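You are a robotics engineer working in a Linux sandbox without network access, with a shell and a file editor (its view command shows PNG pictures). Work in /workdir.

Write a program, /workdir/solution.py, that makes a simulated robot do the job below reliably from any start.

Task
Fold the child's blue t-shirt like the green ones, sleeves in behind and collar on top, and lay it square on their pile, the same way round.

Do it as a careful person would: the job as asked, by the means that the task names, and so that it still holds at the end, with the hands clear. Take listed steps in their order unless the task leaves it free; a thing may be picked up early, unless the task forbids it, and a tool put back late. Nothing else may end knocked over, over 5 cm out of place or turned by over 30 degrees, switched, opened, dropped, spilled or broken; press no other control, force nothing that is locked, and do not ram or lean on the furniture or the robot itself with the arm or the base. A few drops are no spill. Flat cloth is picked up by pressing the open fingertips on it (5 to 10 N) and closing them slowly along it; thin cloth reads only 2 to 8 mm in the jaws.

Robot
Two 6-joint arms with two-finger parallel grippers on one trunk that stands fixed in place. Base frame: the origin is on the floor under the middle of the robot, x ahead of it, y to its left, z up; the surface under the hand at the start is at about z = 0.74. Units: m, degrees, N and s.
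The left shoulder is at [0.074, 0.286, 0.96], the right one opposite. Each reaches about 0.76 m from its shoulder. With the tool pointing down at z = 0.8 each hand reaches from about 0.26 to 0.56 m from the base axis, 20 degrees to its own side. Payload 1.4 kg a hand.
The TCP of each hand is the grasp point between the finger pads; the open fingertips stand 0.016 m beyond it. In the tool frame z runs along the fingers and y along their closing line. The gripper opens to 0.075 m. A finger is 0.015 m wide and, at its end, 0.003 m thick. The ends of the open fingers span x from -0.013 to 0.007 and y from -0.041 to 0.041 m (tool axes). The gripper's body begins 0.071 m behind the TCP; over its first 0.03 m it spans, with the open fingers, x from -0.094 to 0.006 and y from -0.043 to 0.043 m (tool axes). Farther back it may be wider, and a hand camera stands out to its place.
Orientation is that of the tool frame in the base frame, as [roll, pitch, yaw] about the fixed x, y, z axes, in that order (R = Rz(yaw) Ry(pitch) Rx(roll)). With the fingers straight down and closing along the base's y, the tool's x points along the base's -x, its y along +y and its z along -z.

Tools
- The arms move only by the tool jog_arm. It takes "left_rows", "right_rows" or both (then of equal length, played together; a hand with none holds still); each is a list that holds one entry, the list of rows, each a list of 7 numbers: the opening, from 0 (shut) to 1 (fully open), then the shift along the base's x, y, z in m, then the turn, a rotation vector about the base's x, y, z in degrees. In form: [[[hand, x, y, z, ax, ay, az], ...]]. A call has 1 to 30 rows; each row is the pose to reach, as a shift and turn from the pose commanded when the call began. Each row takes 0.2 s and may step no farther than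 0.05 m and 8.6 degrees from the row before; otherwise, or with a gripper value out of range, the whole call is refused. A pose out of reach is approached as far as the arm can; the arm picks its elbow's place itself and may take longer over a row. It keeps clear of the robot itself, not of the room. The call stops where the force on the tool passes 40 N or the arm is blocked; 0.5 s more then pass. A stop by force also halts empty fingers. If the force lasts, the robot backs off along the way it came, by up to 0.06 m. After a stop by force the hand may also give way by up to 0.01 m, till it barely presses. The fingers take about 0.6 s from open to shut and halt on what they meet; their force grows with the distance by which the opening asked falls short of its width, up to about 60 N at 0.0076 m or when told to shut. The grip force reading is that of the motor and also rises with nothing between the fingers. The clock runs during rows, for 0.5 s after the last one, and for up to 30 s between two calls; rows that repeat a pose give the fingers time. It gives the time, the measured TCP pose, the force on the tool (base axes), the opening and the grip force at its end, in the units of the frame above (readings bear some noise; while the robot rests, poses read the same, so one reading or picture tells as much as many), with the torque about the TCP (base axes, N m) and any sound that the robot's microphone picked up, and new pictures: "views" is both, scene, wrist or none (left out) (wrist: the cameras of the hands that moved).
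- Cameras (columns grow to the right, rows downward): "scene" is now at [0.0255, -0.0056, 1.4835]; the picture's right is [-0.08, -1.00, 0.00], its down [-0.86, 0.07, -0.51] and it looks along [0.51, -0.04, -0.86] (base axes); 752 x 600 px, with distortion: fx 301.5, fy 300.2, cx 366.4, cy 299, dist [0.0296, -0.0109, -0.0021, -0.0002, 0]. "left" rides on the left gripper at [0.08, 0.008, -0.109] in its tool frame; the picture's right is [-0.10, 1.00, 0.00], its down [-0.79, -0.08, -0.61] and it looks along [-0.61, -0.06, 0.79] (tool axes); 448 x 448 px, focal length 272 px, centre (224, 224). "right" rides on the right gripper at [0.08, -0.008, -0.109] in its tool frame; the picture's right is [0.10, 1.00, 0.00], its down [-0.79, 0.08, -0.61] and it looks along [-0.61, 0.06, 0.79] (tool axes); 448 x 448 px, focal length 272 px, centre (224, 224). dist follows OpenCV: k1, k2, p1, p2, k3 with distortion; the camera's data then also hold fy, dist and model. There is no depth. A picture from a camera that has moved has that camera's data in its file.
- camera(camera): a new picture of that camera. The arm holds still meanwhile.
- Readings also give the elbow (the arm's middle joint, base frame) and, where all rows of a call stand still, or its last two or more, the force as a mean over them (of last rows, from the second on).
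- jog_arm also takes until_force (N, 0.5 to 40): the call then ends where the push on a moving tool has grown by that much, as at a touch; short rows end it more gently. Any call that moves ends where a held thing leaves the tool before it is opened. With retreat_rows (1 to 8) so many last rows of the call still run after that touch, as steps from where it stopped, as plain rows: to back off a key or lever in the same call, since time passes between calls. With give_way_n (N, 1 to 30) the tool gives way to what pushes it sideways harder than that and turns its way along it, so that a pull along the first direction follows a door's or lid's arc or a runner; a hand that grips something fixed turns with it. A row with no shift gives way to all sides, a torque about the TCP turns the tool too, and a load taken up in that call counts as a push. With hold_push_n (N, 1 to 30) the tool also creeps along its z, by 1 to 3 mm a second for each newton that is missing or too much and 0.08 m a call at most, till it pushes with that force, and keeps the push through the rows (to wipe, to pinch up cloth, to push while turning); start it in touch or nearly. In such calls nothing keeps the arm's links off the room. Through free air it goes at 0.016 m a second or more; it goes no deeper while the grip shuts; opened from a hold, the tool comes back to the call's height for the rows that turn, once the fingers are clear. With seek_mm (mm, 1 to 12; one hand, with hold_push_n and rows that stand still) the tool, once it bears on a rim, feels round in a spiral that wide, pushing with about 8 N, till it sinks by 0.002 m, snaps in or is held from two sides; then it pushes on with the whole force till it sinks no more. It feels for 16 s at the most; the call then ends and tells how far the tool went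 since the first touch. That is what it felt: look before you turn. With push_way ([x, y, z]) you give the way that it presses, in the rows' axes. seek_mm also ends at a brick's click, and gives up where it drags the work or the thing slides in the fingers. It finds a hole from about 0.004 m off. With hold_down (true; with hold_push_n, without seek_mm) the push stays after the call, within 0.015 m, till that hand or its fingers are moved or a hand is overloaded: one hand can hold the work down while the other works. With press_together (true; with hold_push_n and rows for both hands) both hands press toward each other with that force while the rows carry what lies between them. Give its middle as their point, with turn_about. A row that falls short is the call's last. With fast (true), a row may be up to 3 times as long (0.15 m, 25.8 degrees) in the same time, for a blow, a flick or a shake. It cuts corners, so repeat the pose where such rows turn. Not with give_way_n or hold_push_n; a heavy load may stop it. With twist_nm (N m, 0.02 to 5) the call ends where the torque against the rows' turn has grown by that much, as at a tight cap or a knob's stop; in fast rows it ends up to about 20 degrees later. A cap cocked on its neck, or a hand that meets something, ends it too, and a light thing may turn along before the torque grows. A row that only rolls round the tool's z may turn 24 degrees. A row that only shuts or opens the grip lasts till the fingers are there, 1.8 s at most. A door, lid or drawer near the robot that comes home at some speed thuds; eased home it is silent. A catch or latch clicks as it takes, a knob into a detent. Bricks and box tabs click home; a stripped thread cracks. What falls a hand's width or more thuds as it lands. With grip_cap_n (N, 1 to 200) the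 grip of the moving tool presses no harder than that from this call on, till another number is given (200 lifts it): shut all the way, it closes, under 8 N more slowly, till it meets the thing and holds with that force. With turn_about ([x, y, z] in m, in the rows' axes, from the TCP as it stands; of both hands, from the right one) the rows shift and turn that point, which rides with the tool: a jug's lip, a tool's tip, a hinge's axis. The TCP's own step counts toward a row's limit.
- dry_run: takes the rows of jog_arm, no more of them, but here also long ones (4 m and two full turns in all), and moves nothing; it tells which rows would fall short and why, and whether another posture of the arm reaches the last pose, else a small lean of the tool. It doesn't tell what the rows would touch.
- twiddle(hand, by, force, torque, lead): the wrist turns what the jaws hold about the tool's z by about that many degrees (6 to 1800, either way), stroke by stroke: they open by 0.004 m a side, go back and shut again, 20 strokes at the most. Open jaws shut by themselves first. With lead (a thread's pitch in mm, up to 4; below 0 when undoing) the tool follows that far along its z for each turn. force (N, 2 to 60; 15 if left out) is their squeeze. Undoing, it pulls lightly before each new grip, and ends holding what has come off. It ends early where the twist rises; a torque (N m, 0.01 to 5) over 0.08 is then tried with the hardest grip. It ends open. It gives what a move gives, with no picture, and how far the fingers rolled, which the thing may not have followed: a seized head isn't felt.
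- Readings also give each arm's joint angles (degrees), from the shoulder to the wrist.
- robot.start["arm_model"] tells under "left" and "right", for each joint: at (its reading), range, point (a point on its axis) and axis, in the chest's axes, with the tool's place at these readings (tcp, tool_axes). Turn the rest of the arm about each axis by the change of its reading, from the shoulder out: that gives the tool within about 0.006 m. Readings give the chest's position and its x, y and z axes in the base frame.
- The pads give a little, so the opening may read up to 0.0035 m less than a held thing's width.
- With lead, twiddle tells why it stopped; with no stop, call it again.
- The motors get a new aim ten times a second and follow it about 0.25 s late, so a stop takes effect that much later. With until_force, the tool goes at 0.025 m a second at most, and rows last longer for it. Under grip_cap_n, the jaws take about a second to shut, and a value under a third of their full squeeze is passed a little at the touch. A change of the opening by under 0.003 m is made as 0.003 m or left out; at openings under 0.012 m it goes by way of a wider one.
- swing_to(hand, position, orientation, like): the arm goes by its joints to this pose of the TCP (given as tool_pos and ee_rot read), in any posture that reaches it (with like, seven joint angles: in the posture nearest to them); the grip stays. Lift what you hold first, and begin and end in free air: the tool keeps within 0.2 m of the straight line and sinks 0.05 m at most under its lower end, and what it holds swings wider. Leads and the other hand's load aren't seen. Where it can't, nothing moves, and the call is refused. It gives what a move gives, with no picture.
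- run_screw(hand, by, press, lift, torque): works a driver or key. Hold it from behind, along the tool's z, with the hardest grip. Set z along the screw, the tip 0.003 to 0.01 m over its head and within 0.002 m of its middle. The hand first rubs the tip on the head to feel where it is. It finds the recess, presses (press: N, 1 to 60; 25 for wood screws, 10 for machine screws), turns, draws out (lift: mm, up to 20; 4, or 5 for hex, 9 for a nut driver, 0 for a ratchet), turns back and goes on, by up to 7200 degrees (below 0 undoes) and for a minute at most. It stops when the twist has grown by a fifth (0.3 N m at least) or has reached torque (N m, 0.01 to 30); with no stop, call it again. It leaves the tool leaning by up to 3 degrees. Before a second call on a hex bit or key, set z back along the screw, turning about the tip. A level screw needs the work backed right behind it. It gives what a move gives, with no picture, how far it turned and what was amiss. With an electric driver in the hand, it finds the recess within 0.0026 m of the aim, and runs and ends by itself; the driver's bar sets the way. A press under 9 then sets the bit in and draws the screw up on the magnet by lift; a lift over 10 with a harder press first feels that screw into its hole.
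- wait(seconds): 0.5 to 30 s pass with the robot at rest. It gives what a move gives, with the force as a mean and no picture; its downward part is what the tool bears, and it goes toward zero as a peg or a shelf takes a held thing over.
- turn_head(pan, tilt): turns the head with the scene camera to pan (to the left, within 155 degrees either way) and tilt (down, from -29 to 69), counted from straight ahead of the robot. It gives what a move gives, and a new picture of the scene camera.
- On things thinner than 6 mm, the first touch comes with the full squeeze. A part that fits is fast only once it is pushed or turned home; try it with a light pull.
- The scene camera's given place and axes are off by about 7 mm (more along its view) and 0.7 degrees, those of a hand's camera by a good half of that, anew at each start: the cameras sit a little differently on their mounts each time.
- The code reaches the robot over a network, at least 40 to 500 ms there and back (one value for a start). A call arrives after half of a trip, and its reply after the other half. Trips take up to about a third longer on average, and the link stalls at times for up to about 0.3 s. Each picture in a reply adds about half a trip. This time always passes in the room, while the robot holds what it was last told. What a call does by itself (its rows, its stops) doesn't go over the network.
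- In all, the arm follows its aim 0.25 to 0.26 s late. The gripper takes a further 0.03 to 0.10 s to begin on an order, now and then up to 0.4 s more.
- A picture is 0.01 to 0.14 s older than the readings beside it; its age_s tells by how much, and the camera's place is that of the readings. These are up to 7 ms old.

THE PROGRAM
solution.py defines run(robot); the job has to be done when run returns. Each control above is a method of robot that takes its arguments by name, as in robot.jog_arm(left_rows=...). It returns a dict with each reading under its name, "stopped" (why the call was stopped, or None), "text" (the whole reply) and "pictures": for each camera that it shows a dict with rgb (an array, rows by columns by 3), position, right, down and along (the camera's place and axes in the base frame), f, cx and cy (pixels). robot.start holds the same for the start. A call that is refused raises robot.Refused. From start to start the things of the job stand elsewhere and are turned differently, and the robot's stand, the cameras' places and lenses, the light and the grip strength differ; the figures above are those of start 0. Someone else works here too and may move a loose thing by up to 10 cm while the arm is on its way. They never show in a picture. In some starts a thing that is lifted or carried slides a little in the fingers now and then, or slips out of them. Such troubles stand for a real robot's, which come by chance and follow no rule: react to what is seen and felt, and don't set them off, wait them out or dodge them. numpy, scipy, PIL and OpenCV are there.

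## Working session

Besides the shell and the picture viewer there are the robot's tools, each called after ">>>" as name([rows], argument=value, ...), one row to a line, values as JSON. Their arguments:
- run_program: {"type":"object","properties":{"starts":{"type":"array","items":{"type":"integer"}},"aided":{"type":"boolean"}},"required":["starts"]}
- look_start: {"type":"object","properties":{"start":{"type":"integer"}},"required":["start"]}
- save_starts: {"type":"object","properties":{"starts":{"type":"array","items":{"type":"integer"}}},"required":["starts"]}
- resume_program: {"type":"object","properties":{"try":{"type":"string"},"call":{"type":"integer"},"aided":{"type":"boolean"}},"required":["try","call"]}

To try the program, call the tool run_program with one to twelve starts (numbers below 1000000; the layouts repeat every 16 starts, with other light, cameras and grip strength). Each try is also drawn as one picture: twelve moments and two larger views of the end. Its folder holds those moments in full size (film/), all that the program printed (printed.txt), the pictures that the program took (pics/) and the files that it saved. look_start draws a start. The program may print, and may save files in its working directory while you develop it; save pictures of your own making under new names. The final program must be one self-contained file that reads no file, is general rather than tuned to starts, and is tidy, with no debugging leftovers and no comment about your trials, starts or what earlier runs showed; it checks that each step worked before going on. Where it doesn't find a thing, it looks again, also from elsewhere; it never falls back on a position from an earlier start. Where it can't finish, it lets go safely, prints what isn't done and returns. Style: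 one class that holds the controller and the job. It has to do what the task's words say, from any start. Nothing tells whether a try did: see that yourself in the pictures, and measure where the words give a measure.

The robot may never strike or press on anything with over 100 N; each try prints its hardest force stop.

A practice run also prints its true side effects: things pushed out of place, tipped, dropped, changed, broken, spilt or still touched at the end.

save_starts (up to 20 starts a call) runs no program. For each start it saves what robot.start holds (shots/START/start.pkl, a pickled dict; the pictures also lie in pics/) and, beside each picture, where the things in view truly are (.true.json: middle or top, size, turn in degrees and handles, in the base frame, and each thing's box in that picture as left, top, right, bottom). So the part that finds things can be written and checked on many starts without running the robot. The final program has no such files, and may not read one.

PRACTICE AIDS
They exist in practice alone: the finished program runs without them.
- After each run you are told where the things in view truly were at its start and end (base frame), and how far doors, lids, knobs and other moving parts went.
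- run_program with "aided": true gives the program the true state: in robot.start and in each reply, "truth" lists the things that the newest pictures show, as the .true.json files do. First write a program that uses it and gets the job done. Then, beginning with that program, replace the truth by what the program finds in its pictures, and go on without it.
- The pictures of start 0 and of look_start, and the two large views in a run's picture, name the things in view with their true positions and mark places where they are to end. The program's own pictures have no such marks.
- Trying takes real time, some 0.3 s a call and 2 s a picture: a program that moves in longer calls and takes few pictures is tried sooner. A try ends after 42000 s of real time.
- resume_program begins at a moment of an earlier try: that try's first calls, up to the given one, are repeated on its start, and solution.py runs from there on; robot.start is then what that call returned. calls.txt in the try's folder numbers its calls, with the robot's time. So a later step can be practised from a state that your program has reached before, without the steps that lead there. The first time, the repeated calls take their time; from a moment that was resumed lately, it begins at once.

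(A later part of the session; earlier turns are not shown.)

```bash
cd /workdir; wc -l src/*.py; cat src/a_head.py src/b_arms.py
```

```text
  129 src/a_head.py
  262 src/b_arms.py
  238 src/c_sight.py
  147 src/d_fit.py
  199 src/e_spread.py
  149 src/f_fold.py
  232 src/g_pile.py
   78 src/h_job.py
    4 src/z_run.py
 1438 total
"""Folds the blue t-shirt and lays it on the pile of green ones."""
import itertools
import math
import re
from collections import namedtuple

import cv2
import numpy as np
from scipy.ndimage import map_coordinates
from scipy.optimize import least_squares
from scipy.spatial.transform import Rotation

HANDS = ("left", "right")
SIDE = {"left": 1, "right": -1}
OTHER = {"left": "right", "right": "left"}
ARM_BASE = {"left": np.array([0.06, 0.3]), "right": np.array([0.06, -0.3])}
PLATE = np.array([0.15, 0.41, 0.885])
TABLE = 0.74
PILE_TOP = TABLE + 0.042
UP = np.array([0.0, 0.0, 1.0])
FINGERTIP = np.array([-0.003, 0.0, 0.016])
WRIST = np.array([-0.044, 0.0, -0.1663])
JAW = 0.075
# How far from its base an arm pinches well.
REACH = 0.66
# Balls (tool frame, radius) that cover fingers, gripper body, wrist and hand camera.
HAND_BALLS = np.array([
    [-0.004, 0, 0.004, 0.018], [-0.02, 0, -0.04, 0.04], [-0.044, 0, -0.085, 0.06],
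    [-0.044, 0, -0.13, 0.035], [-0.044, 0, -0.166, 0.04], [0.085, 0, -0.112, 0.022],
    [0.04, 0, -0.12, 0.012]])
BODY_CORNERS = np.array([[x, y, -0.071] for x in (-0.094, 0.006) for y in (-0.043, 0.043)])

# The shirt lying flat, as (toward the hem, across). One half: neck point, sleeve top, sleeve bottom, armpit, hem corner.
HALF_PATTERN = np.array([[-0.21, 0.05], [-0.122, 0.236], [-0.038, 0.197], [-0.045, 0.152], [0.213, 0.15]])
PATTERN = np.r_[HALF_PATTERN, HALF_PATTERN[::-1] * [1, -1], [[-0.195, 0]]]
NECK, SLEEVE, CUFF, ARMPIT, HEM = ([k, 9 - k] for k in range(5))
FOLD_COST = 0.12
HANG = 1.19
# Length and width of a folded shirt, and how far from the middle the sides are folded to give that width.
FOLDED = np.array([0.229, 0.189])
SLEEVE_FOLD = 0.098
HEM_FOLD = 0.091
# How far beyond the hem the shoulders are laid.
OVERLAP = 0.03
VIEWS = [(0, 58), (-25, 62), (25, 62), (0, 45)]
# Postures of the left hand, like those of the work, that are shown to the camera: x, y, heading and lean.
POSTURES = [(0.48, 0.45, 10, 0), (0.66, 0.4, -10, 45), (0.66, 0.28, -30, 45), (0.66, 0.25, -60, 50), (0.5, 0.08, -90, 30),
            (0.3, 0.04, -90, 65), (0.48, 0.1, -70, 0), (0.34, 0.24, -10, 0), (0.3, 0.34, -10, 15), (0.54, 0.28, 90, 30)]
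# Hangs to spread the shirt in one attempt, the flaw accepted in each attempt, and seconds after which the last begins.
TURNS = 14
ALLOWED_FLAWS = (0.9, 0.95, 1.0, 1.0, 1.2, np.inf, np.inf)
PATIENCE = 1800

# The middle of a folded shirt and the bearing of its collar.
Place = namedtuple("Place", "centre heading")


def norm(v):
    return np.linalg.norm(v, axis=-1)


def unit(degrees):
    return np.array([math.cos(math.radians(degrees)), math.sin(math.radians(degrees))])


def axes(heading):
    """Columns along and across the heading."""
    return np.c_[unit(heading), unit(heading + 90)]


def bearing(v):
    return math.degrees(math.atan2(v[1], v[0]))


def wrap(degrees, period=360):
    return (degrees + period / 2) % period - period / 2


def at(p, z):
    return np.array([p[0], p[1], z])


def turn(axis, degrees):
    return cv2.Rodrigues(np.multiply(axis, math.radians(degrees)))[0]


def tool(heading=0.0, lean=0.0):
    """Fingers down, leant toward the heading and closing across it."""
    return turn(UP, heading) @ turn([0, 1, 0], -lean) @ np.diag([-1.0, 1, -1])


def project(cam, points):
    d = np.asarray(points, float) - cam["position"]
    z = np.maximum(d @ np.array(cam["along"]), 1e-3)
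    x, y = d @ np.array(cam["right"]) / z, d @ np.array(cam["down"]) / z
    if "dist" in cam:
        k1, k2, p1, p2, k3 = cam["dist"]
        r2 = np.minimum(x * x + y * y, 4)
        g = 1 + k1 * r2 + k2 * r2 ** 2 + k3 * r2 ** 3
        x, y = (x * g + 2 * p1 * x * y + p2 * (r2 + 2 * x * x),
                y * g + p1 * (r2 + 2 * y * y) + 2 * p2 * x * y)
    return np.stack([cam["cx"] + cam["f"] * x, cam["cy"] + cam.get("fy", cam["f"]) * y], -1)


def on_plane(cam, pixels, z):
    lens = np.array([[cam["f"], 0, cam["cx"]], [0, cam.get("fy", cam["f"]), cam["cy"]], [0, 0, 1.0]])
    xy = cv2.undistortPoints(np.asarray(pixels, float).reshape(-1, 1, 2), lens,
                             np.array(cam.get("dist", np.zeros(5)), float)).reshape(-1, 2)
    ray = xy[:, :1] * cam["right"] + xy[:, 1:] * cam["down"] + cam["along"]
    length = (z - cam["position"][2]) / np.minimum(ray[:, 2], -0.05)
    return (cam["position"] + ray * length[:, None])[:, :2]


class ShirtFolder:
    """Controller and job."""

    def __init__(self, robot):
        self.robot = robot
        self.reading = robot.start
        self.opening = {hand: 1.0 for hand in HANDS}
        self.joint_error = {hand: np.zeros(6) for hand in HANDS}
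        self.camera_error = np.zeros(6)
        self.aim = {hand: self.pose(hand) for hand in HANDS}
        self.table = self.pile = self.home = self.cam = None
        self.origin = self.front = None
        self.heading = 0.0
        self.released = {hand: np.zeros(2) for hand in HANDS}
        self.random = np.random.default_rng(0)

    # ---------------------------------------------------------------- arm model

    @staticmethod
    def azimuth(hand, p):
        return bearing(np.asarray(p)[:2] - ARM_BASE[hand])

    @staticmethod
    def joints(hand, tip, frame):
        """The six joint angles for a fingertip pose, and how far the arm is stretched."""
        x, y, z = (tip + frame @ (WRIST - FINGERTIP) - at(ARM_BASE[hand], 0.96)).tolist()
        swing = math.atan2(y, x)
        c, s = math.cos(swing), math.sin(swing)
        out, across, up = (np.array([[c, s, 0], [-s, c, 0], [0, 0, 1]]) @ frame).tolist()
        yaw, pitch = math.asin(max(-1, min(1, across[2]))), math.atan2(out[2], -up[2])
        c, s = math.cos(pitch), math.sin(pitch)
        roll = math.atan2(c * out[1] + s * up[1], -c * out[0] - s * up[0])
        r, h = math.hypot(x, y) - 0.02 - 0.074 * s, z + 0.074 * c
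        stretch, upper, fore = math.hypot(r, h), 0.264, 0.2522
        d, line = max(0.05, min(stretch, upper + fore - 1e-6)), math.atan2(r, h)
        shoulder = line - math.acos((upper ** 2 + d * d - fore ** 2) / (2 * upper * d))
        elbow = line + math.acos((fore ** 2 + d * d - upper ** 2) / (2 * fore * d)) + 0.2402 - shoulder
        return np.degrees([swing, shoulder, elbow, math.pi - pitch - shoulder - elbow, yaw, roll]), stretch

    def converted(self, hand, pose, way):
        """A pose as the motors read it turned into the true one (way 1), or the reverse (way -1)."""
        q = self.joints(hand, *pose[:2])[0] + way * self.joint_error[hand]
        slopes, lengths = np.radians([90, q[1], q[1] + q[2], q[1:4].sum()]) - [0, 0, 0.2402, 0], [0.02, 0.264, 0.2522, 0.074]
        frame = tool(q[0], 180 - q[1:4].sum()) @ turn([1, 0, 0], -q[4]) @ turn(UP, q[5])
        wrist = at(ARM_BASE[hand] + np.sin(slopes) @ lengths * unit(q[0]), 0.96 + np.cos(slopes) @ lengths)
        return wrist + frame @ (FINGERTIP - WRIST), frame, *pose[2:]

    def slack(self, hand, tip, frame):
        """About how many degrees a pose lies inside the arm's limits."""
        q, stretch = self.joints(hand, tip, frame)
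        q, longest = q - self.joint_error[hand], 0.512 - 0.0007 * max(self.joint_error[hand][2], 0)
        return min((longest - stretch) * 500, 140 - abs(q[0]), 118 - q[1], q[1] + 88, 170 - q[2],
                   88 - abs(q[3]), 80 - abs(q[4]), 118 - abs(q[5]))

    def leant(self, hand, tip, frame, margin=4, heading=None):
        """The frame, leant (outward, or toward a heading) no more than it takes to reach the tip."""
        axis = at(unit((self.azimuth(hand, tip) if heading is None else heading) - 90), 0)
        best, most = frame, -np.inf
        for lean in sorted(range(-60, 111, 2), key=lambda a: abs(a - 0.1)):
            candidate = turn(axis, lean) @ frame
            slack = self.slack(hand, tip, candidate)
            if slack >= margin:
                return candidate
            if slack > most:
                best, most = candidate, slack
        return best

    def balls(self, hand, tip, frame):
        """Balls that cover the hand and the arm."""
        q, _ = self.joints(hand, tip, frame)
        out = at(unit(q[0]), 0)

        def link(degrees):
            return out * np.sin(np.radians(degrees)) + UP * np.cos(np.radians(degrees))

        shoulder = at(ARM_BASE[hand], 0.96) + 0.02 * out
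        elbow = shoulder + 0.264 * link(q[1])
        crook = elbow + 0.06 * link(q[1] + q[2] - 90)
        wrist = crook + 0.245 * link(q[1] + q[2])
        centres = tip + (HAND_BALLS[:, :3] - FINGERTIP) @ frame.T
        arm = [(centres[4] + 0.045 * link(q[1:4].sum() - 90), 0.04), (wrist, 0.048), (elbow, 0.05),
               ((elbow + shoulder) / 2, 0.04)] + [(wrist + (crook - wrist) * k / 4, 0.04) for k in (1, 2, 3, 4)]
        return np.r_[np.c_[centres, HAND_BALLS[:, 3]], [[*centre, radius] for centre, radius in arm]]

    def clearance(self, poses):
        """The least room between the arms, the robot's mounting plate and the table."""
        left, right = (self.balls(hand, at(tip, max(tip[2], TABLE)), frame)
                       for hand, (tip, frame, *_) in {**self.aim, **poses}.items())
        both = np.r_[left[1:9], right[1:9]]
        arms = (norm(left[:, None, :3] - right[None, :, :3]) - left[:, None, 3] - right[None, :, 3]).min()
        plate = norm(np.maximum(np.abs(both[:, :3] - (PLATE[2] - 0.015) * UP) - at(PLATE, 0.015), 0)) - both[:, 3]
        rear = np.r_[left[4:9], right[4:9]]
        return min(arms - 0.02, plate.min(), (rear[:, 2] - rear[:, 3]).min() - TABLE)

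    @staticmethod
    def nudged(tip, frame):
        """A tip in the air, shifted a little where the hand would graze the table or the mounting plate."""
        centres, radii = tip + (HAND_BALLS[2:, :3] - FINGERTIP) @ frame.T, HAND_BALLS[2:, 3]
        apart = norm(np.maximum(np.abs(centres[:, 1:] - [0, PLATE[2] - 0.015]) - [PLATE[1], 0.015], 0))
        ahead = (PLATE[0] + np.sqrt(np.abs(radii ** 2 - apart ** 2)) - centres[:, 0])[apart < radii].max(initial=0)
        up = TABLE - (centres[2:, 2] - radii[2:]).min()
        return tip + np.clip([ahead, 0, up], 0, 0.02) * (tip[2] > TABLE + 0.005)

    # ---------------------------------------------------------------- moving

    def pose(self, hand):
        """Where the fingertips truly are, and the tool's frame."""
        frame = Rotation.from_euler("xyz", self.reading[hand + "_ee_rot"], degrees=True).as_matrix()
        return self.converted(hand, (self.reading[hand + "_tool_pos"] + frame @ FINGERTIP, frame), 1)

    def tip(self, hand):
        return self.pose(hand)[0]

    def holds(self, hand):
        return self.opening[hand] == 0 and 0.0008 < self.reading[hand + "_gripper_width"] < 0.025

    def between(self, hand, a, b, share):
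        """A pose on the way from a to b; big turns go round the way that the wrist can."""
        change = Rotation.from_matrix(b[1] @ a[1].T).as_rotvec(degrees=True)
        if norm(change) > 90:
            ends = [self.joints(hand, *pose[:2])[0][5] for pose in (a, b)]
            middle = self.joints(hand, (a[0] + b[0]) / 2, turn(change, 0.5) @ a[1])[0][5]
            if abs(middle - np.mean(ends)) > 100:
                change *= 1 - 360 / norm(change)
        return a[0] + (b[0] - a[0]) * share, turn(change, share) @ a[1], b[2]

    def rows(self, ways, step=0.044):
        """Cuts ways, lists of (tip, frame[, opening[, rows]]) for each hand, into reachable rows."""
        def count(a, b, shift, degrees):
            change = np.degrees(Rotation.from_matrix(b[1] @ a[1].T).magnitude())
            return math.ceil(max(norm(b[0] - a[0] - (b[1] - a[1]) @ FINGERTIP) / shift, change / degrees, 1))

        def split(a, b):
            if all(count(self.converted(hand, a[hand], -1), self.converted(hand, b[hand], -1), 0.0495, 8.5) == 1
                   for hand in ways):
                return [b]
            middle = {hand: self.between(hand, a[hand], b[hand], 0.5) for hand in ways}
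            return split(a, middle) + split(middle, b)

        rows = [{hand: (*self.aim[hand], self.opening[hand]) for hand in ways}]
        for stage in zip(*ways.values()):
            start, goal, least = rows[-1], {}, 1
            for hand, (tip, frame, *more) in zip(ways, stage):
                opening = more[0] if more and more[0] is not None else start[hand][2]
                goal[hand] = (np.asarray(tip, float), self.leant(hand, tip, frame, 2), opening)
                least = max([least] + more[1:])
            n = max([least] + [count(start[hand], goal[hand], step, 8) for hand in ways])
            for k in range(1, n + 1):
                row = {}
                for hand in ways:
                    tip, frame, opening = self.between(hand, start[hand], goal[hand], k / n)
                    frame = self.leant(hand, tip, frame, 1)
                    row[hand] = (self.nudged(tip, frame), frame, opening)
                rows += split(rows[-1], row)
        return rows[1:]

    def orders(self, rows):
        """The rows as the robot takes them."""
        orders = {}
        for hand in rows[0]:
            (tip0, frame0), table, last = self.converted(hand, self.aim[hand], -1), [], np.zeros(3)
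            for tip, frame, opening in (self.converted(hand, row[hand], -1) for row in rows):
                change = Rotation.from_matrix(frame @ frame0.T).as_rotvec(degrees=True)
                last = change * (1 - 360 / norm(change)) if norm(change - last) > 180 else change
                table.append([float(opening), *(tip - tip0 - (frame - frame0) @ FINGERTIP).tolist(), *last.tolist()])
            orders[hand + "_rows"] = [table]
        return orders

    def move(self, ways, step=0.044):
        """Plays the ways, less than half a turn in each call; tells whether the arms got through them."""
        rows = self.rows(ways, step)
        while rows:
            batch = list(itertools.takewhile(
                lambda row: all(np.trace(row[hand][1] @ self.aim[hand][1].T) > -0.9 for hand in row), rows[:30]))
            orders, rows = self.orders(batch), rows[len(batch):]
            for hand, (tip, frame, opening) in batch[-1].items():
                self.aim[hand], self.opening[hand] = (tip, frame), opening
            self.reading = self.robot.jog_arm(**orders)
            short = re.search(r"out of reach.*?row (\d+)", self.reading["text"])
            if self.reading["stopped"] or short and int(short[1]) < len(batch):
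                for hand in ways:
                    self.aim[hand] = self.pose(hand)
                    if (width := self.reading[hand + "_gripper_width"]) > 0.012:
                        self.opening[hand] = min(1.0, width / JAW)
                return False
        return True

    @staticmethod
    def rest_pose(hand):
        return np.array([0.2, 0.55 * SIDE[hand], 0.98]), tool(60 * SIDE[hand], 10)

    def way_to_rest(self, hand, tip, frame):
        high = max(tip[2] + 0.01, 0.87)
        middle, turned, _ = self.between(hand, (at(tip, high), frame, 0), (*self.rest_pose(hand), 0), 0.5)
        middle[0] = max(middle[0], 0.32)
        return [(at(tip, high), frame), (middle, turned), self.rest_pose(hand)]

    def rest(self, *hands):
        """Takes the hands up and out of the scene camera's view, one by one if they are in each other's way."""
        for group in [hands] + [[hand] for hand in hands] * 2:
            group = [hand for hand in group if norm(self.aim[hand][0] - self.rest_pose(hand)[0]) > 0.03]
            if group:
                self.move({hand: self.way_to_rest(hand, *self.aim[hand]) for hand in group})
        for hand in hands:
            if norm(self.tip(hand) - self.aim[hand][0]) > 0.006:
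                self.aim[hand] = self.pose(hand)

    def is_free(self, ways):
        """Whether the arms can follow the ways without meeting the table, the robot or each other."""
        rows = self.rows(ways)
        if any(self.clearance(row) < -0.01 or min(self.slack(hand, *row[hand][:2]) for hand in row) < -1
               for row in rows):
            return False
        stride = math.ceil(len(rows) / 29)
        sample = rows[stride - 1:-1:stride] + rows[-1:]
        try:
            return "fall short" not in self.robot.dry_run(**self.orders(sample))["text"]
        except self.robot.Refused:
            return False

    def grips(self, hand, p, closing, heading):
        """Poses that pinch at p with level fingertips, with their costs, best first.

        The jaws should close along the first bearing, and the hand should have the heading.
        """
        tip, found = at(p, TABLE), []
        for way, lean in itertools.product(self.azimuth(hand, p) + np.arange(-110, 111, 10), (0, 24)):
            frame = self.leant(hand, tip + 0.02 * UP, tool(way, lean), 5, way)
            camera = tip + frame @ (HAND_BALLS[5, :3] - FINGERTIP)
            if self.slack(hand, tip, frame) > 2 and camera[2] - HAND_BALLS[5, 3] > TABLE + 0.003:
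                cost = abs(wrap(way + 90 - closing, 180)) + 0.3 * abs(wrap(way - heading)) + 40 * (1 + frame[2, 2])
                found.append((cost, (tip, frame)))
        return sorted(found, key=lambda grip: grip[0])

    def way_to(self, hand, tip, frame, opening):
        near, turned, _ = self.between(hand, (*self.aim[hand], opening), (tip, frame, opening), 0.8)
        middle, halfway, _ = self.between(hand, (*self.aim[hand], opening), (tip, frame, opening), 0.45)
        high = max(0.89, tip[2] + 0.1)
        return [(np.maximum(middle, [0.32, -1, high]), halfway, opening),
                (np.maximum(near, [min(0.28, tip[0]), -1, high]), turned),
                (tip + 0.07 * UP, frame), (tip + 0.02 * UP, frame)]

    def pressed(self, hand, tip, push):
        """Where to aim so that the soft arm presses on the tip's place with about that force."""
        depth = push * norm(tip[:2] - ARM_BASE[hand]) / 170
        return tip - at(unit(self.azimuth(hand, tip)), 0) * (0.65 * depth + 0.004) + UP * (0.003 - depth)

    def can_pinch(self, poses, then):
        """Whether the hands can pinch at the poses and go on along their ways."""
        return self.is_free({hand: self.way_to(hand, tip, frame, 0.5) + [(self.pressed(hand, tip, 5), frame, None, 3)]
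                             + then[hand] for hand, (tip, frame) in poses.items()})

    def pinch(self, poses, opening=0.5, push=5.0):
        """Presses the open fingertips on the cloth and shuts them slowly along it; tells whether all hands hold."""
        ways = {hand: self.way_to(hand, tip, frame, opening) for hand, (tip, frame) in poses.items()}
        if (not self.move(ways) or any(norm(self.tip(hand) - self.aim[hand][0]) > 0.02 for hand in poses)
                or self.has_moved(self.blue)):
            return False
        for hand, (tip, frame) in poses.items():
            widths = [opening] * 2 + [opening * max(k, 0) / 6 for k in range(6, -2, -1)]
            ways[hand] = [(self.pressed(hand, tip, 0), frame)] + [
                (self.pressed(hand, tip, push) + 0.0025 * UP * (k % 2), frame, width) for k, width in enumerate(widths)]
        return self.move(ways) and all(map(self.holds, poses))

    def carry(self, ways, step=0.044):
        """Moves what the hands hold; tells whether they got through with it."""
        return self.move(ways, step) and all(map(self.holds, ways))

    def let_go(self, sweeps, opening=0.22):
        """Opens a little, strokes the cloth's edge flat along each hand's sweep and goes to rest."""
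        ways = {}
        for hand, sweep in sweeps.items():
            tip, frame = self.aim[hand]
            end = tip + at(sweep, 0.002)
            ways[hand] = [(tip, frame, opening, 2), (end, frame, None, 2)] + self.way_to_rest(hand, end, frame)
            self.released[hand] = tip[:2]
        self.move(ways)
        self.rest(*sweeps)
```

```bash
cd /workdir; cat src/c_sight.py src/d_fit.py
```

```text
    # ---------------------------------------------------------------- seeing

    @staticmethod
    def corrected(cam, error):
        """The camera shifted and turned by the error, which is given in its own axes."""
        frame = np.array([cam["right"], cam["down"], cam["along"]])
        right, down, along = Rotation.from_rotvec(error[3:]).as_matrix() @ frame
        return dict(cam, position=cam["position"] + error[:3] @ frame, right=right, down=down, along=along)

    def look(self):
        return self.corrected(self.robot.camera(camera="scene")["pictures"]["scene"], self.camera_error)

    @staticmethod
    def channels(cam):
        return np.moveaxis(cv2.GaussianBlur(cam["rgb"].astype(np.float32), (0, 0), 0.7), 2, 0)

    def blue(self, cam):
        r, g, b = self.channels(cam)
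        return (b - r > np.minimum(0.12 * (b + r) + 3, 24)) & (b > g)

    def green(self, cam):
        r, g, b = self.channels(cam)
        mask = (g - r > 0.07 * (g + r) + 2) & (g - b > 0.07 * (g + b) + 2)
        return cv2.morphologyEx(mask.astype(np.uint8), cv2.MORPH_OPEN, np.ones((3, 3), np.uint8)) > 0

    @staticmethod
    def behind_plate(cam, points):
        """Which places on the table the robot's mounting plate hides."""
        eye = np.asarray(cam["position"])
        crossing = eye[:2] + (points - eye[:2]) * (eye[2] - PLATE[2]) / (eye[2] - TABLE)
        return (np.abs(crossing) < PLATE[:2] + 0.015).all(axis=-1)

    @staticmethod
    def contour(mask):
        """The border of the largest patch in pixels, or None."""
        found, _ = cv2.findContours(mask.astype(np.uint8), cv2.RETR_EXTERNAL, cv2.CHAIN_APPROX_NONE)
        largest = max(found, key=cv2.contourArea, default=None)
        return largest[:, 0] if largest is not None and cv2.contourArea(largest) > 300 else None

    def outline(self, cam, z=TABLE + 0.005):
        border = self.contour(self.blue(cam))
        return None if border is None else on_plane(cam, border, z)

    @staticmethod
    def grid(centre, heading, size, cell):
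        along, across = np.meshgrid(*(np.arange(s / 2, -s / 2, -cell) for s in size), indexing="ij")
        return centre + along[..., None] * unit(heading) + across[..., None] * unit(heading + 90)

    def top_view(self, cam, centre, heading, size, z, cell=0.002):
        """The picture as seen from above, with the heading up; size is (length, width)."""
        ground = self.grid(centre, heading, size, cell)
        pixels = project(cam, np.dstack([ground, np.full(ground.shape[:2], z)])).astype(np.float32)
        return cv2.remap(np.ascontiguousarray(cam["rgb"]), pixels[..., 0], pixels[..., 1],
                         cv2.INTER_CUBIC).astype(np.float32)

    @staticmethod
    def rectangle(points):
        """Centre, heading of the long side, length and width of the rectangle that most points lie on."""
        centre, size, heading = cv2.minAreaRect(points.astype(np.float32))

        def misfit(x):
            local = np.abs((points - x[:2]) @ axes(x[2]))
            return (local - x[3:] / 2).max(axis=1)

        x = least_squares(misfit, [*centre, heading, *size], loss="cauchy", f_scale=0.003,
                          x_scale=[0.01, 0.01, 3, 0.01, 0.01]).x
        if x[3] < x[4]:
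            x[2:] = x[2] + 90, x[4], x[3]
        return x[:2], wrap(x[2], 180), x[3], x[4]

    @staticmethod
    def extent(points, heading):
        """Centre, length and width of the box round the points, with half a pixel added on every side."""
        low, high = (points @ axes(heading)).min(axis=0), (points @ axes(heading)).max(axis=0)
        return axes(heading) @ (low + high) / 2, *(high - low + 0.004)

    def find_table(self, cam, inside):
        """The table's near edge as (inward heading, distance from the origin).

        It is the straight step from dark to light that lies nearest to the point inside. Where none shows, the
        table runs on behind the mounting plate.
        """
        cell, steps = 0.005, []
        for heading in np.arange(-70, 70.1, 1.0):
            window = inside - unit(heading) * 0.26, heading, (0.4, 0.8)
            level = np.log(self.top_view(cam, *window, TABLE, cell).mean(axis=2) + 10)
            seen = ~self.behind_plate(cam, self.grid(*window, cell))[3:]
            step = (np.clip(level[:-3] - level[3:], -0.25, 0.25) * seen).sum(axis=1) / np.maximum(seen.sum(axis=1), 110)
            steps += [(step[k], heading, 0.06 + (k + 1.5) * cell) for k in np.flatnonzero(step > 0.12)]
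        if not steps:
            return 0.0, PLATE[0] + 0.05
        nearest = min(gap for _, _, gap in steps)
        _, heading, gap = max(step for step in steps if step[2] < nearest + 0.02)
        return heading, inside @ unit(heading) - gap

    def find_pile(self, cam, expected=None):
        """The place of the green shirts, or None: a box that covers all the green and none of the bare table."""
        green = self.green(cam)
        patches, _ = cv2.findContours(green.astype(np.uint8), cv2.RETR_EXTERNAL, cv2.CHAIN_APPROX_NONE)
        patches = [patch[:, 0] for patch in patches
                   if len(patch) > (20 if expected else 100) and norm(on_plane(cam, patch, TABLE)).max() < 1.1]
        if not patches:
            return None
        seen = np.concatenate(patches)
        seen = seen[np.linspace(0, len(seen) - 1, 120).astype(int)]
        cloth = cv2.morphologyEx((green | self.blue(cam)).astype(np.uint8), cv2.MORPH_CLOSE, np.ones((5, 5), np.uint8))
        plate = project(cam, PLATE * [[1, 1, 1], [1, -1, 1], [0, -1, 1], [0, 1, 1]])
        cv2.fillPoly(cloth, [plate.astype(np.int32)], 1)
        bare = cv2.distanceTransform(1 - cloth, cv2.DIST_L2, 5)
        ring = self.resample(np.array([[1, 1], [1, -1], [-1, -1], [-1, 1]]) * FOLDED / 2, 60)

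        def misfit(x):
            rim = x[:2] + (ring - [0.006, 0]) @ axes(x[2]).T
            pixels = project(cam, [at(p, z) for z in (TABLE + 0.002, PILE_TOP - 0.004) for p in rim])
            hull = cv2.convexHull(pixels.astype(np.float32))
            return np.r_[[max(0, -cv2.pointPolygonTest(hull, pixel, True)) for pixel in seen.tolist()],
                         map_coordinates(bare, pixels.T[::-1], order=1, mode="nearest")]

        def slope(x):
            return np.transpose([(misfit(x + d) - misfit(x - d)) / (2 * d.sum()) for d in np.diag([0.001, 0.001, 0.3])])

        def fit(centre, heading):
            return least_squares(misfit, [*centre, heading], slope, loss="soft_l1", f_scale=1.5, x_scale=[0.01, 0.01, 3])

        centre, _, heading = cv2.minAreaRect(on_plane(cam, seen, TABLE + 0.03).astype(np.float32))
        if expected and self.is_loaded(cam, expected):
            stayed, moved = fit(*expected), fit(centre, expected.heading + wrap(heading - expected.heading, 90))
            x = stayed.x if stayed.cost < moved.cost + 30 else moved.x
            return Place(x[:2], wrap(x[2] + 1.5))
        options = []
        for found, back in itertools.product((fit(centre, heading), fit(centre, heading + 90)), (0, 1)):
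            place = Place(found.x[:2] - 0.012 * back * unit(found.x[2]), wrap(found.x[2] + 180 * back + 1.5))
            as_expected = unit(place.heading) @ unit(expected.heading) if expected else 0
            options.append((self.collar(cam, place) - 0.2 * math.log(found.cost + 50) + 0.1 * as_expected, place))
        return max(options, key=lambda option: option[0])[1]

    def collar(self, cam, place):
        """How clearly the dark arc of a collar shows where a pile at that place would have it."""
        view = self.top_view(cam, place.centre + 0.07 * unit(place.heading), place.heading, (0.09, 0.13), PILE_TOP - 0.01)
        arc = cv2.ellipse(np.zeros((16, 41), np.float32), (20, -14), (28, 22), 0, 0, 180, -1, 7)
        on_cloth = cv2.matchTemplate(np.float32(self.green({"rgb": view})), np.ones_like(arc), cv2.TM_CCORR) / arc.size
        match = cv2.matchTemplate(np.log(np.maximum(view[..., 1], 1)), arc, cv2.TM_CCOEFF_NORMED)
        return (match * on_cloth).max()

    def is_loaded(self, cam, place):
        """Whether the blue shirt lies on a pile at that place."""
        return self.blue({"rgb": self.top_view(cam, *place, FOLDED - 0.06, PILE_TOP)}).mean() > 0.2

    def survey(self, z=TABLE + 0.005):
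        """Looks with the hands at rest; gives the shirt's outline."""
        self.rest(*HANDS)
        self.cam = self.look()
        return self.outline(self.cam, z)

    def has_moved(self, colour):
        """Whether the colour now shows where it did not at the last survey."""
        before = cv2.dilate(colour(self.cam).astype(np.uint8), np.ones((9, 9), np.uint8))
        return np.count_nonzero(colour(self.look()) & (before == 0)) > 250

    def shows_print(self, cam):
        """Whether there is a light picture within the blue."""
        blue = self.blue(cam)
        border = self.contour(blue)
        if border is None:
            return False
        inner = cv2.erode(cv2.fillPoly(np.zeros(blue.shape, np.uint8), [border], 1), np.ones((5, 5), np.uint8)) > 0
        red = self.channels(cam)[0]
        return np.count_nonzero(inner & ~blue & (red > 1.5 * np.median(red[blue]))) > 40

    @staticmethod
    def pointing(cam, tip, frame):
        """The fingertips' pixel and the way that they point in the picture."""
        way = project(cam, tip) - project(cam, tip - 0.04 * frame[:, 2])
        return project(cam, tip), way / norm(way)

    def stands_out(self, hand, tip, frame):
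        """Whether the camera would see the fingertips well ahead of the rest of the hand."""
        pixel, way = self.pointing(self.cam, tip, frame)
        balls = np.r_[self.balls(hand, tip, frame)[2:], np.c_[tip + (BODY_CORNERS - FINGERTIP) @ frame.T, [0.008] * 4]]
        offsets = (project(self.cam, balls[:, :3]) - pixel) * norm(tip - self.cam["position"]) / self.cam["f"]
        return ((norm(offsets) > balls[:, 3] + 0.09) | (offsets @ way < -balls[:, 3] - 0.004)).all()

    def find_fingertips(self, cam, tip, frame):
        """The shut fingertips' foremost point in the tool frame and its pixel, or None; the last survey is the backdrop."""
        expected, way = self.pointing(cam, tip, frame)
        grid = np.stack(np.meshgrid(*(c + np.arange(-24, 24.1, 0.25) for c in expected)), -1).astype(np.float32)
        ratio = cam["rgb"].max(axis=2).astype(np.float32) / np.maximum(self.cam["rgb"].max(axis=2), 1)
        shade = cv2.remap(ratio, grid[..., 0], grid[..., 1], cv2.INTER_LINEAR)
        dark, light = np.percentile(shade, [2, 70])
        mask = (shade < (dark + light) / 2) & (norm(grid - expected) < 24)
        count, labels = cv2.connectedComponents(mask.astype(np.uint8))
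        if count < 2 or dark > 0.6 * light:
            return None
        shank = norm(grid - expected + 12 * way) < 12
        pixels = grid[labels == max(range(1, count), key=lambda k: np.count_nonzero(shank & (labels == k)))]
        corner = np.clip((project(cam, tip + 0.006 * frame[:, 0]) - expected) @ way, -1, 1)
        return np.array([0.006 * corner, 0, -0.003]), pixels[pixels @ way > (pixels @ way).max() - 1.5].mean(axis=0)

    def show_hand(self, hand):
        """Shows the fingertips to the scene camera before a plain backdrop; gives poses, points and pixels."""
        level = self.cam["rgb"].max(axis=2)
        plain = (level > 0.55 * np.median(level)) & ~self.blue(self.cam) & ~self.green(self.cam)
        plain = cv2.erode(plain.astype(np.uint8), np.ones((25, 25), np.uint8))
        shifts, seen = sorted(np.mgrid[-8:9, -8:9].reshape(2, -1).T * 0.025, key=norm), []
        for x, y, heading, lean in POSTURES:
            for tip in (at(shift + [x, y * SIDE[hand]], 0.85) for shift in shifts):
                if tip[0] < 0.27 or not map_coordinates(plain, project(self.cam, tip)[::-1, None], order=0)[0]:
                    continue
                pose = tip, self.leant(hand, tip, tool(heading * SIDE[hand], lean))
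                way = {hand: [(*pose, 0.0), (*pose, 0.0, 2)]}
                if self.slack(hand, *pose) > 3 and self.stands_out(hand, *pose) and self.is_free(way):
                    if self.move(way) and (found := self.find_fingertips(self.look(), *self.pose(hand))):
                        seen.append((self.pose(hand), *found))
                    break
        self.rest(hand)
        return seen

    def calibrate(self):
        """Fits the scene camera's mounting error and the errors of the joints' readings."""
        seen = {hand: self.show_hand(hand) for hand in HANDS}

        def misfit(x):
            self.camera_error, self.joint_error = x[:6], dict(zip(HANDS, x[6:].reshape(2, 6)))
            cam = self.corrected(self.cam, x[:6])
            parts = [x / ([0.007, 0.007, 0.014] + [0.01] * 3 + [3, 3, 5, 8, 4, 4] * 2)]
            for hand in HANDS:
                for pose, point, pixel in seen[hand]:
                    tip, frame = self.converted(hand, pose, 1)
                    parts.append(project(cam, tip + frame @ point) - pixel)
                for tip in (at(ARM_BASE[hand] + [reach, 0], TABLE) for reach in (0.32, 0.42)):
                    parts.append((self.converted(hand, (tip, tool()), 1)[0] - tip) / [0.008, 0.008, 0.0015])
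            return np.concatenate(parts)

        x = np.zeros(18)
        for loss in ("soft_l1", "cauchy"):
            x = least_squares(misfit, x, loss=loss, f_scale=2, x_scale=[0.01] * 6 + [1] * 12).x
        misfit(x)
        self.aim = {hand: self.converted(hand, self.aim[hand], 1) for hand in HANDS}
    # ---------------------------------------------------------------- reading the shirt's outline

    @staticmethod
    def resample(outline, count):
        ring = np.r_[outline, outline[:1]]
        walked = np.r_[0, np.cumsum(norm(np.diff(ring, axis=0)))]
        marks = np.linspace(0, walked[-1], count, endpoint=False)
        return np.c_[np.interp(marks, walked, ring[:, 0]), np.interp(marks, walked, ring[:, 1])]

    @staticmethod
    def distance_field(polygon, cell=0.004, reach=0.6):
        """A function that tells how far points (complex numbers) lie outside the polygon; negative inside."""
        origin, size = polygon.mean(axis=0) - reach, int(2 * reach / cell)
        corners = np.round((polygon - origin) / cell * 16).astype(np.int32)
        mask = cv2.fillPoly(np.zeros((size, size), np.uint8), [corners], 1, shift=4)
        field = (cv2.distanceTransform(1 - mask, cv2.DIST_L2, 5) - cv2.distanceTransform(mask, cv2.DIST_L2, 5)
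                 + mask) * np.float32(cell)
        shift = np.complex64(complex(*(origin - cell / 2)))

        def distance(points):
            index = (points - shift) * np.float32(1 / cell)
            return field[np.clip(index.imag, 0, size - 1).astype(np.int32),
                         np.clip(index.real, 0, size - 1).astype(np.int32)]
        return distance

    def explain(self, outline, folds):
        """Ways in which the pattern, folded so many times, could give the outline: costs and landmarks, best first.

        A guess holds the pattern's place, turn and shrinking, and each fold's direction and offset from the hull.
        """
        middle = outline.mean(axis=0)
        rim = (self.resample(outline - middle, 60) @ [1, 1j]).astype(np.complex64)
        in_pattern, in_outline = self.distance_field(PATTERN), self.distance_field(outline - middle)
        marks = (PATTERN @ [1, 1j]).astype(np.complex64)
        directions = np.exp(1j * np.radians(np.arange(360)))
        support = (((outline - middle) @ [1, 1j])[:, None] / directions).real.max(axis=0).astype(np.float32)

        def judge(x):
            place, spin = x[:, :1] + 1j * x[:, 1:2], np.exp(1j * x[:, 2:3])
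            long, wide = 1 - np.abs(x[:, 3:4]), 1 - np.abs(x[:, 4:5])
            lines = [(np.exp(1j * x[:, k:k + 1]), x[:, k + 1:k + 2] + support[
                np.round(np.degrees(x[:, k:k + 1])).astype(int) % 360]) for k in range(5, 5 + 2 * folds, 2)]

            def outside(points, lines):
                if not lines:
                    local = (points - place) * spin.conj()
                    return in_pattern(local.real / long + 1j * (local.imag / wide))
                normal, offset = lines[-1]
                beyond = (points * normal.conj()).real - offset
                return np.maximum(beyond, np.minimum(outside(points, lines[:-1]),
                                                     outside(points - 2 * beyond * normal, lines[:-1])))

            found = place + spin * (marks.real * long + 1j * (marks.imag * wide))
            for normal, offset in lines:
                found = found - 2 * np.maximum((found * normal.conj()).real - offset, 0) * normal
            cost = (np.log1p((outside(rim, lines) / 0.008) ** 2).mean(axis=1)
                    + 0.3 * np.log1p((np.maximum(in_outline(found), 0) / 0.01) ** 2).mean(axis=1)
                    + 0.1 * ((x[:, 3] / 0.08) ** 2 + (x[:, 4] / 0.14) ** 2) + FOLD_COST * folds)
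            return cost, found

        random = np.random.default_rng(0)
        count = (1500, 6000, 14000, 14000)[folds]
        hull = cv2.convexHull(outline.astype(np.float32))[:, 0] @ [1, 1j]
        sides = np.roll(hull, -1) - hull
        x = np.zeros((count, 5 + 2 * folds), np.float32)
        x[:, :2] = random.normal(0, 0.06 if folds else 0.02, (count, 2))
        x[:, 2] = random.uniform(0, 2 * np.pi, count)
        x[:, 5::2] = random.choice(np.angle(sides / 1j), (count, folds), p=np.abs(sides) / np.abs(sides).sum())
        spread = np.array([0.02, 0.02, 0.12, 0.03, 0.04] + [0.08, 0.005] * folds, np.float32)
        cost = judge(x)[0]
        for keep, rounds, size in ((count // 4, 8, 1.2), (count // 12, 25, 0.8), (200, 60, 0.5), (60, 120, 0.2)):
            best = np.argsort(cost)[:keep]
            x, cost = x[best], cost[best]
            for _ in range(rounds):
                step = random.standard_normal(x.shape, np.float32) * (random.random(x.shape) < 0.5)
                trial = x + step * spread * np.float32(size)
                new = judge(trial)[0]
                x[new < cost], cost = trial[new < cost], np.minimum(new, cost)
        cost, found = judge(x[np.argsort(cost)])
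        return cost, np.dstack([found.real, found.imag]) + middle

    def guesses(self, outline):
        """Weights and landmarks of the likely ways in which the shirt lies, best first."""
        cost, marks = (np.concatenate(part) for part in zip(*(self.explain(outline, folds) for folds in range(4))))
        best = np.argsort(cost)[:80]
        weights = np.exp((cost.min() - cost[best]) / 0.05)
        return weights / weights.sum(), marks[best]

    def corners(self, outline):
        """The outline's outward corners, each with the bearing in which it points."""
        ring = self.resample(outline, int(cv2.arcLength(outline.astype(np.float32), True) / 0.004))
        behind, ahead = np.roll(ring, 7, axis=0), np.roll(ring, -7, axis=0)
        chord, bulge = ahead - behind, ring - (ahead + behind) / 2
        outward = np.c_[chord[:, 1], -chord[:, 0]] * np.sign(cv2.contourArea(ring.astype(np.float32), True))
        height = (bulge * outward).sum(axis=1) / np.maximum(norm(chord), 1e-6)
        found = []
        for k in np.argsort(-height):
            if height[k] > 0.005 and all(norm(ring[k] - p) > 0.035 for p, _ in found):
                found.append((ring[k], bearing(outward[k])))
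        return found

    def holds_to_try(self, outline, afresh):
        """Pairs of corners to hang the shirt from, best first, each with the chance that it is the hem."""
        worth = np.zeros((len(PATTERN), len(PATTERN)))
        for first, second, value in ((HEM, NECK + SLEEVE + CUFF, 0.2), (NECK, SLEEVE + CUFF, 0.3),
                                     ([1, 2], [4, 7, 8], 0.5), ([7, 8], [5], 0.5), ([4], [5], 1.0)):
            worth[np.ix_(first, second)] = worth[np.ix_(second, first)] = value
        weights, marks = self.guesses(outline)
        weights = weights * np.clip((cv2.contourArea(outline.astype(np.float32)) - 0.035) / 0.03, 0, 1)
        corners, pairs = self.corners(outline), []
        there = [np.exp(-(norm(marks - p) / 0.045) ** 2) for p, _ in corners]
        for (a, at_a), (b, at_b) in itertools.combinations(zip(corners, there), 2):
            span = norm(a[0] - b[0])
            both = at_a[:, :, None] * at_b[:, None, :]
            hem = weights @ np.maximum(both[:, 4, 5], both[:, 5, 4])
            value = weights @ (both * worth).max(axis=(1, 2)) + 0.5 * span + self.random.normal(0, 0.01)
            again = all(min(norm(p - q) for q in self.released.values()) < 0.05 for p, _ in (a, b))
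            if span > 0.09 and not (afresh and again):
                pairs.append((value - 0.25 * (again and hem < 0.5), hem, (a, b)))
        return [pair[1:] for pair in sorted(pairs, key=lambda pair: -pair[0])]

    def fit_flat(self, outline):
        """Neck and heading of the shirt lying flat with its collar near, and its flaw: under 1 if smooth and whole."""
        start = PATTERN - [PATTERN[0, 0], 0]
        edge = np.roll(start, -1, axis=0) - start

        def misfit(x, points):
            along, across = ((points - x[:2]) @ axes(x[2])).T
            offset = np.c_[along / (1 + x[3]), (across - x[5] * along) / (1 + x[4])][:, None] - start
            share = np.clip((offset * edge).sum(axis=2) / norm(edge) ** 2, 0, 1)
            return np.r_[norm(offset - share[..., None] * edge).min(axis=1), 0.1 * x[3:]]

        def fit(points, centre, heading):
            return least_squares(misfit, [*centre, heading, 0, 0, 0], loss="cauchy", f_scale=0.005,
                                 x_scale=[0.01, 0.01, 3, 0.03, 0.03, 0.05], args=[points])

        rim, middle = self.resample(outline, 400), self.extent(outline, self.heading)[0]
        whole = min((fit(rim[::2], middle + axes(self.heading) @ [-0.21, across], self.heading + twist)
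                     for twist in (-10, 10) for across in (-0.02, 0.02)), key=lambda result: result.cost).x
        neck = fit(rim[np.argsort(norm(rim - whole[:2]))[:44]], whole[:2], whole[2]).x[:2]
        heading = bearing(whole[:2] + axes(whole[2]) @ [0.33, 0.33 * whole[5]] - neck)
        body = np.log(self.top_view(self.cam, whole[:2] + 0.21 * unit(heading), heading, (0.3, 0.2), TABLE).sum(axis=2) + 1)
        wrinkles = np.abs(cv2.GaussianBlur(body, (0, 0), 1.5) - cv2.GaussianBlur(body, (0, 0), 6)).mean()
        stray = np.mean(misfit(whole, rim)[:-3] > 0.012)
        return neck, heading, max(wrinkles / 0.022, stray / 0.14, -whole[3] / 0.055, -whole[4] / 0.045,
                                  norm(neck - whole[:2]) / 0.025, norm(neck - self.origin) / 0.07)
```

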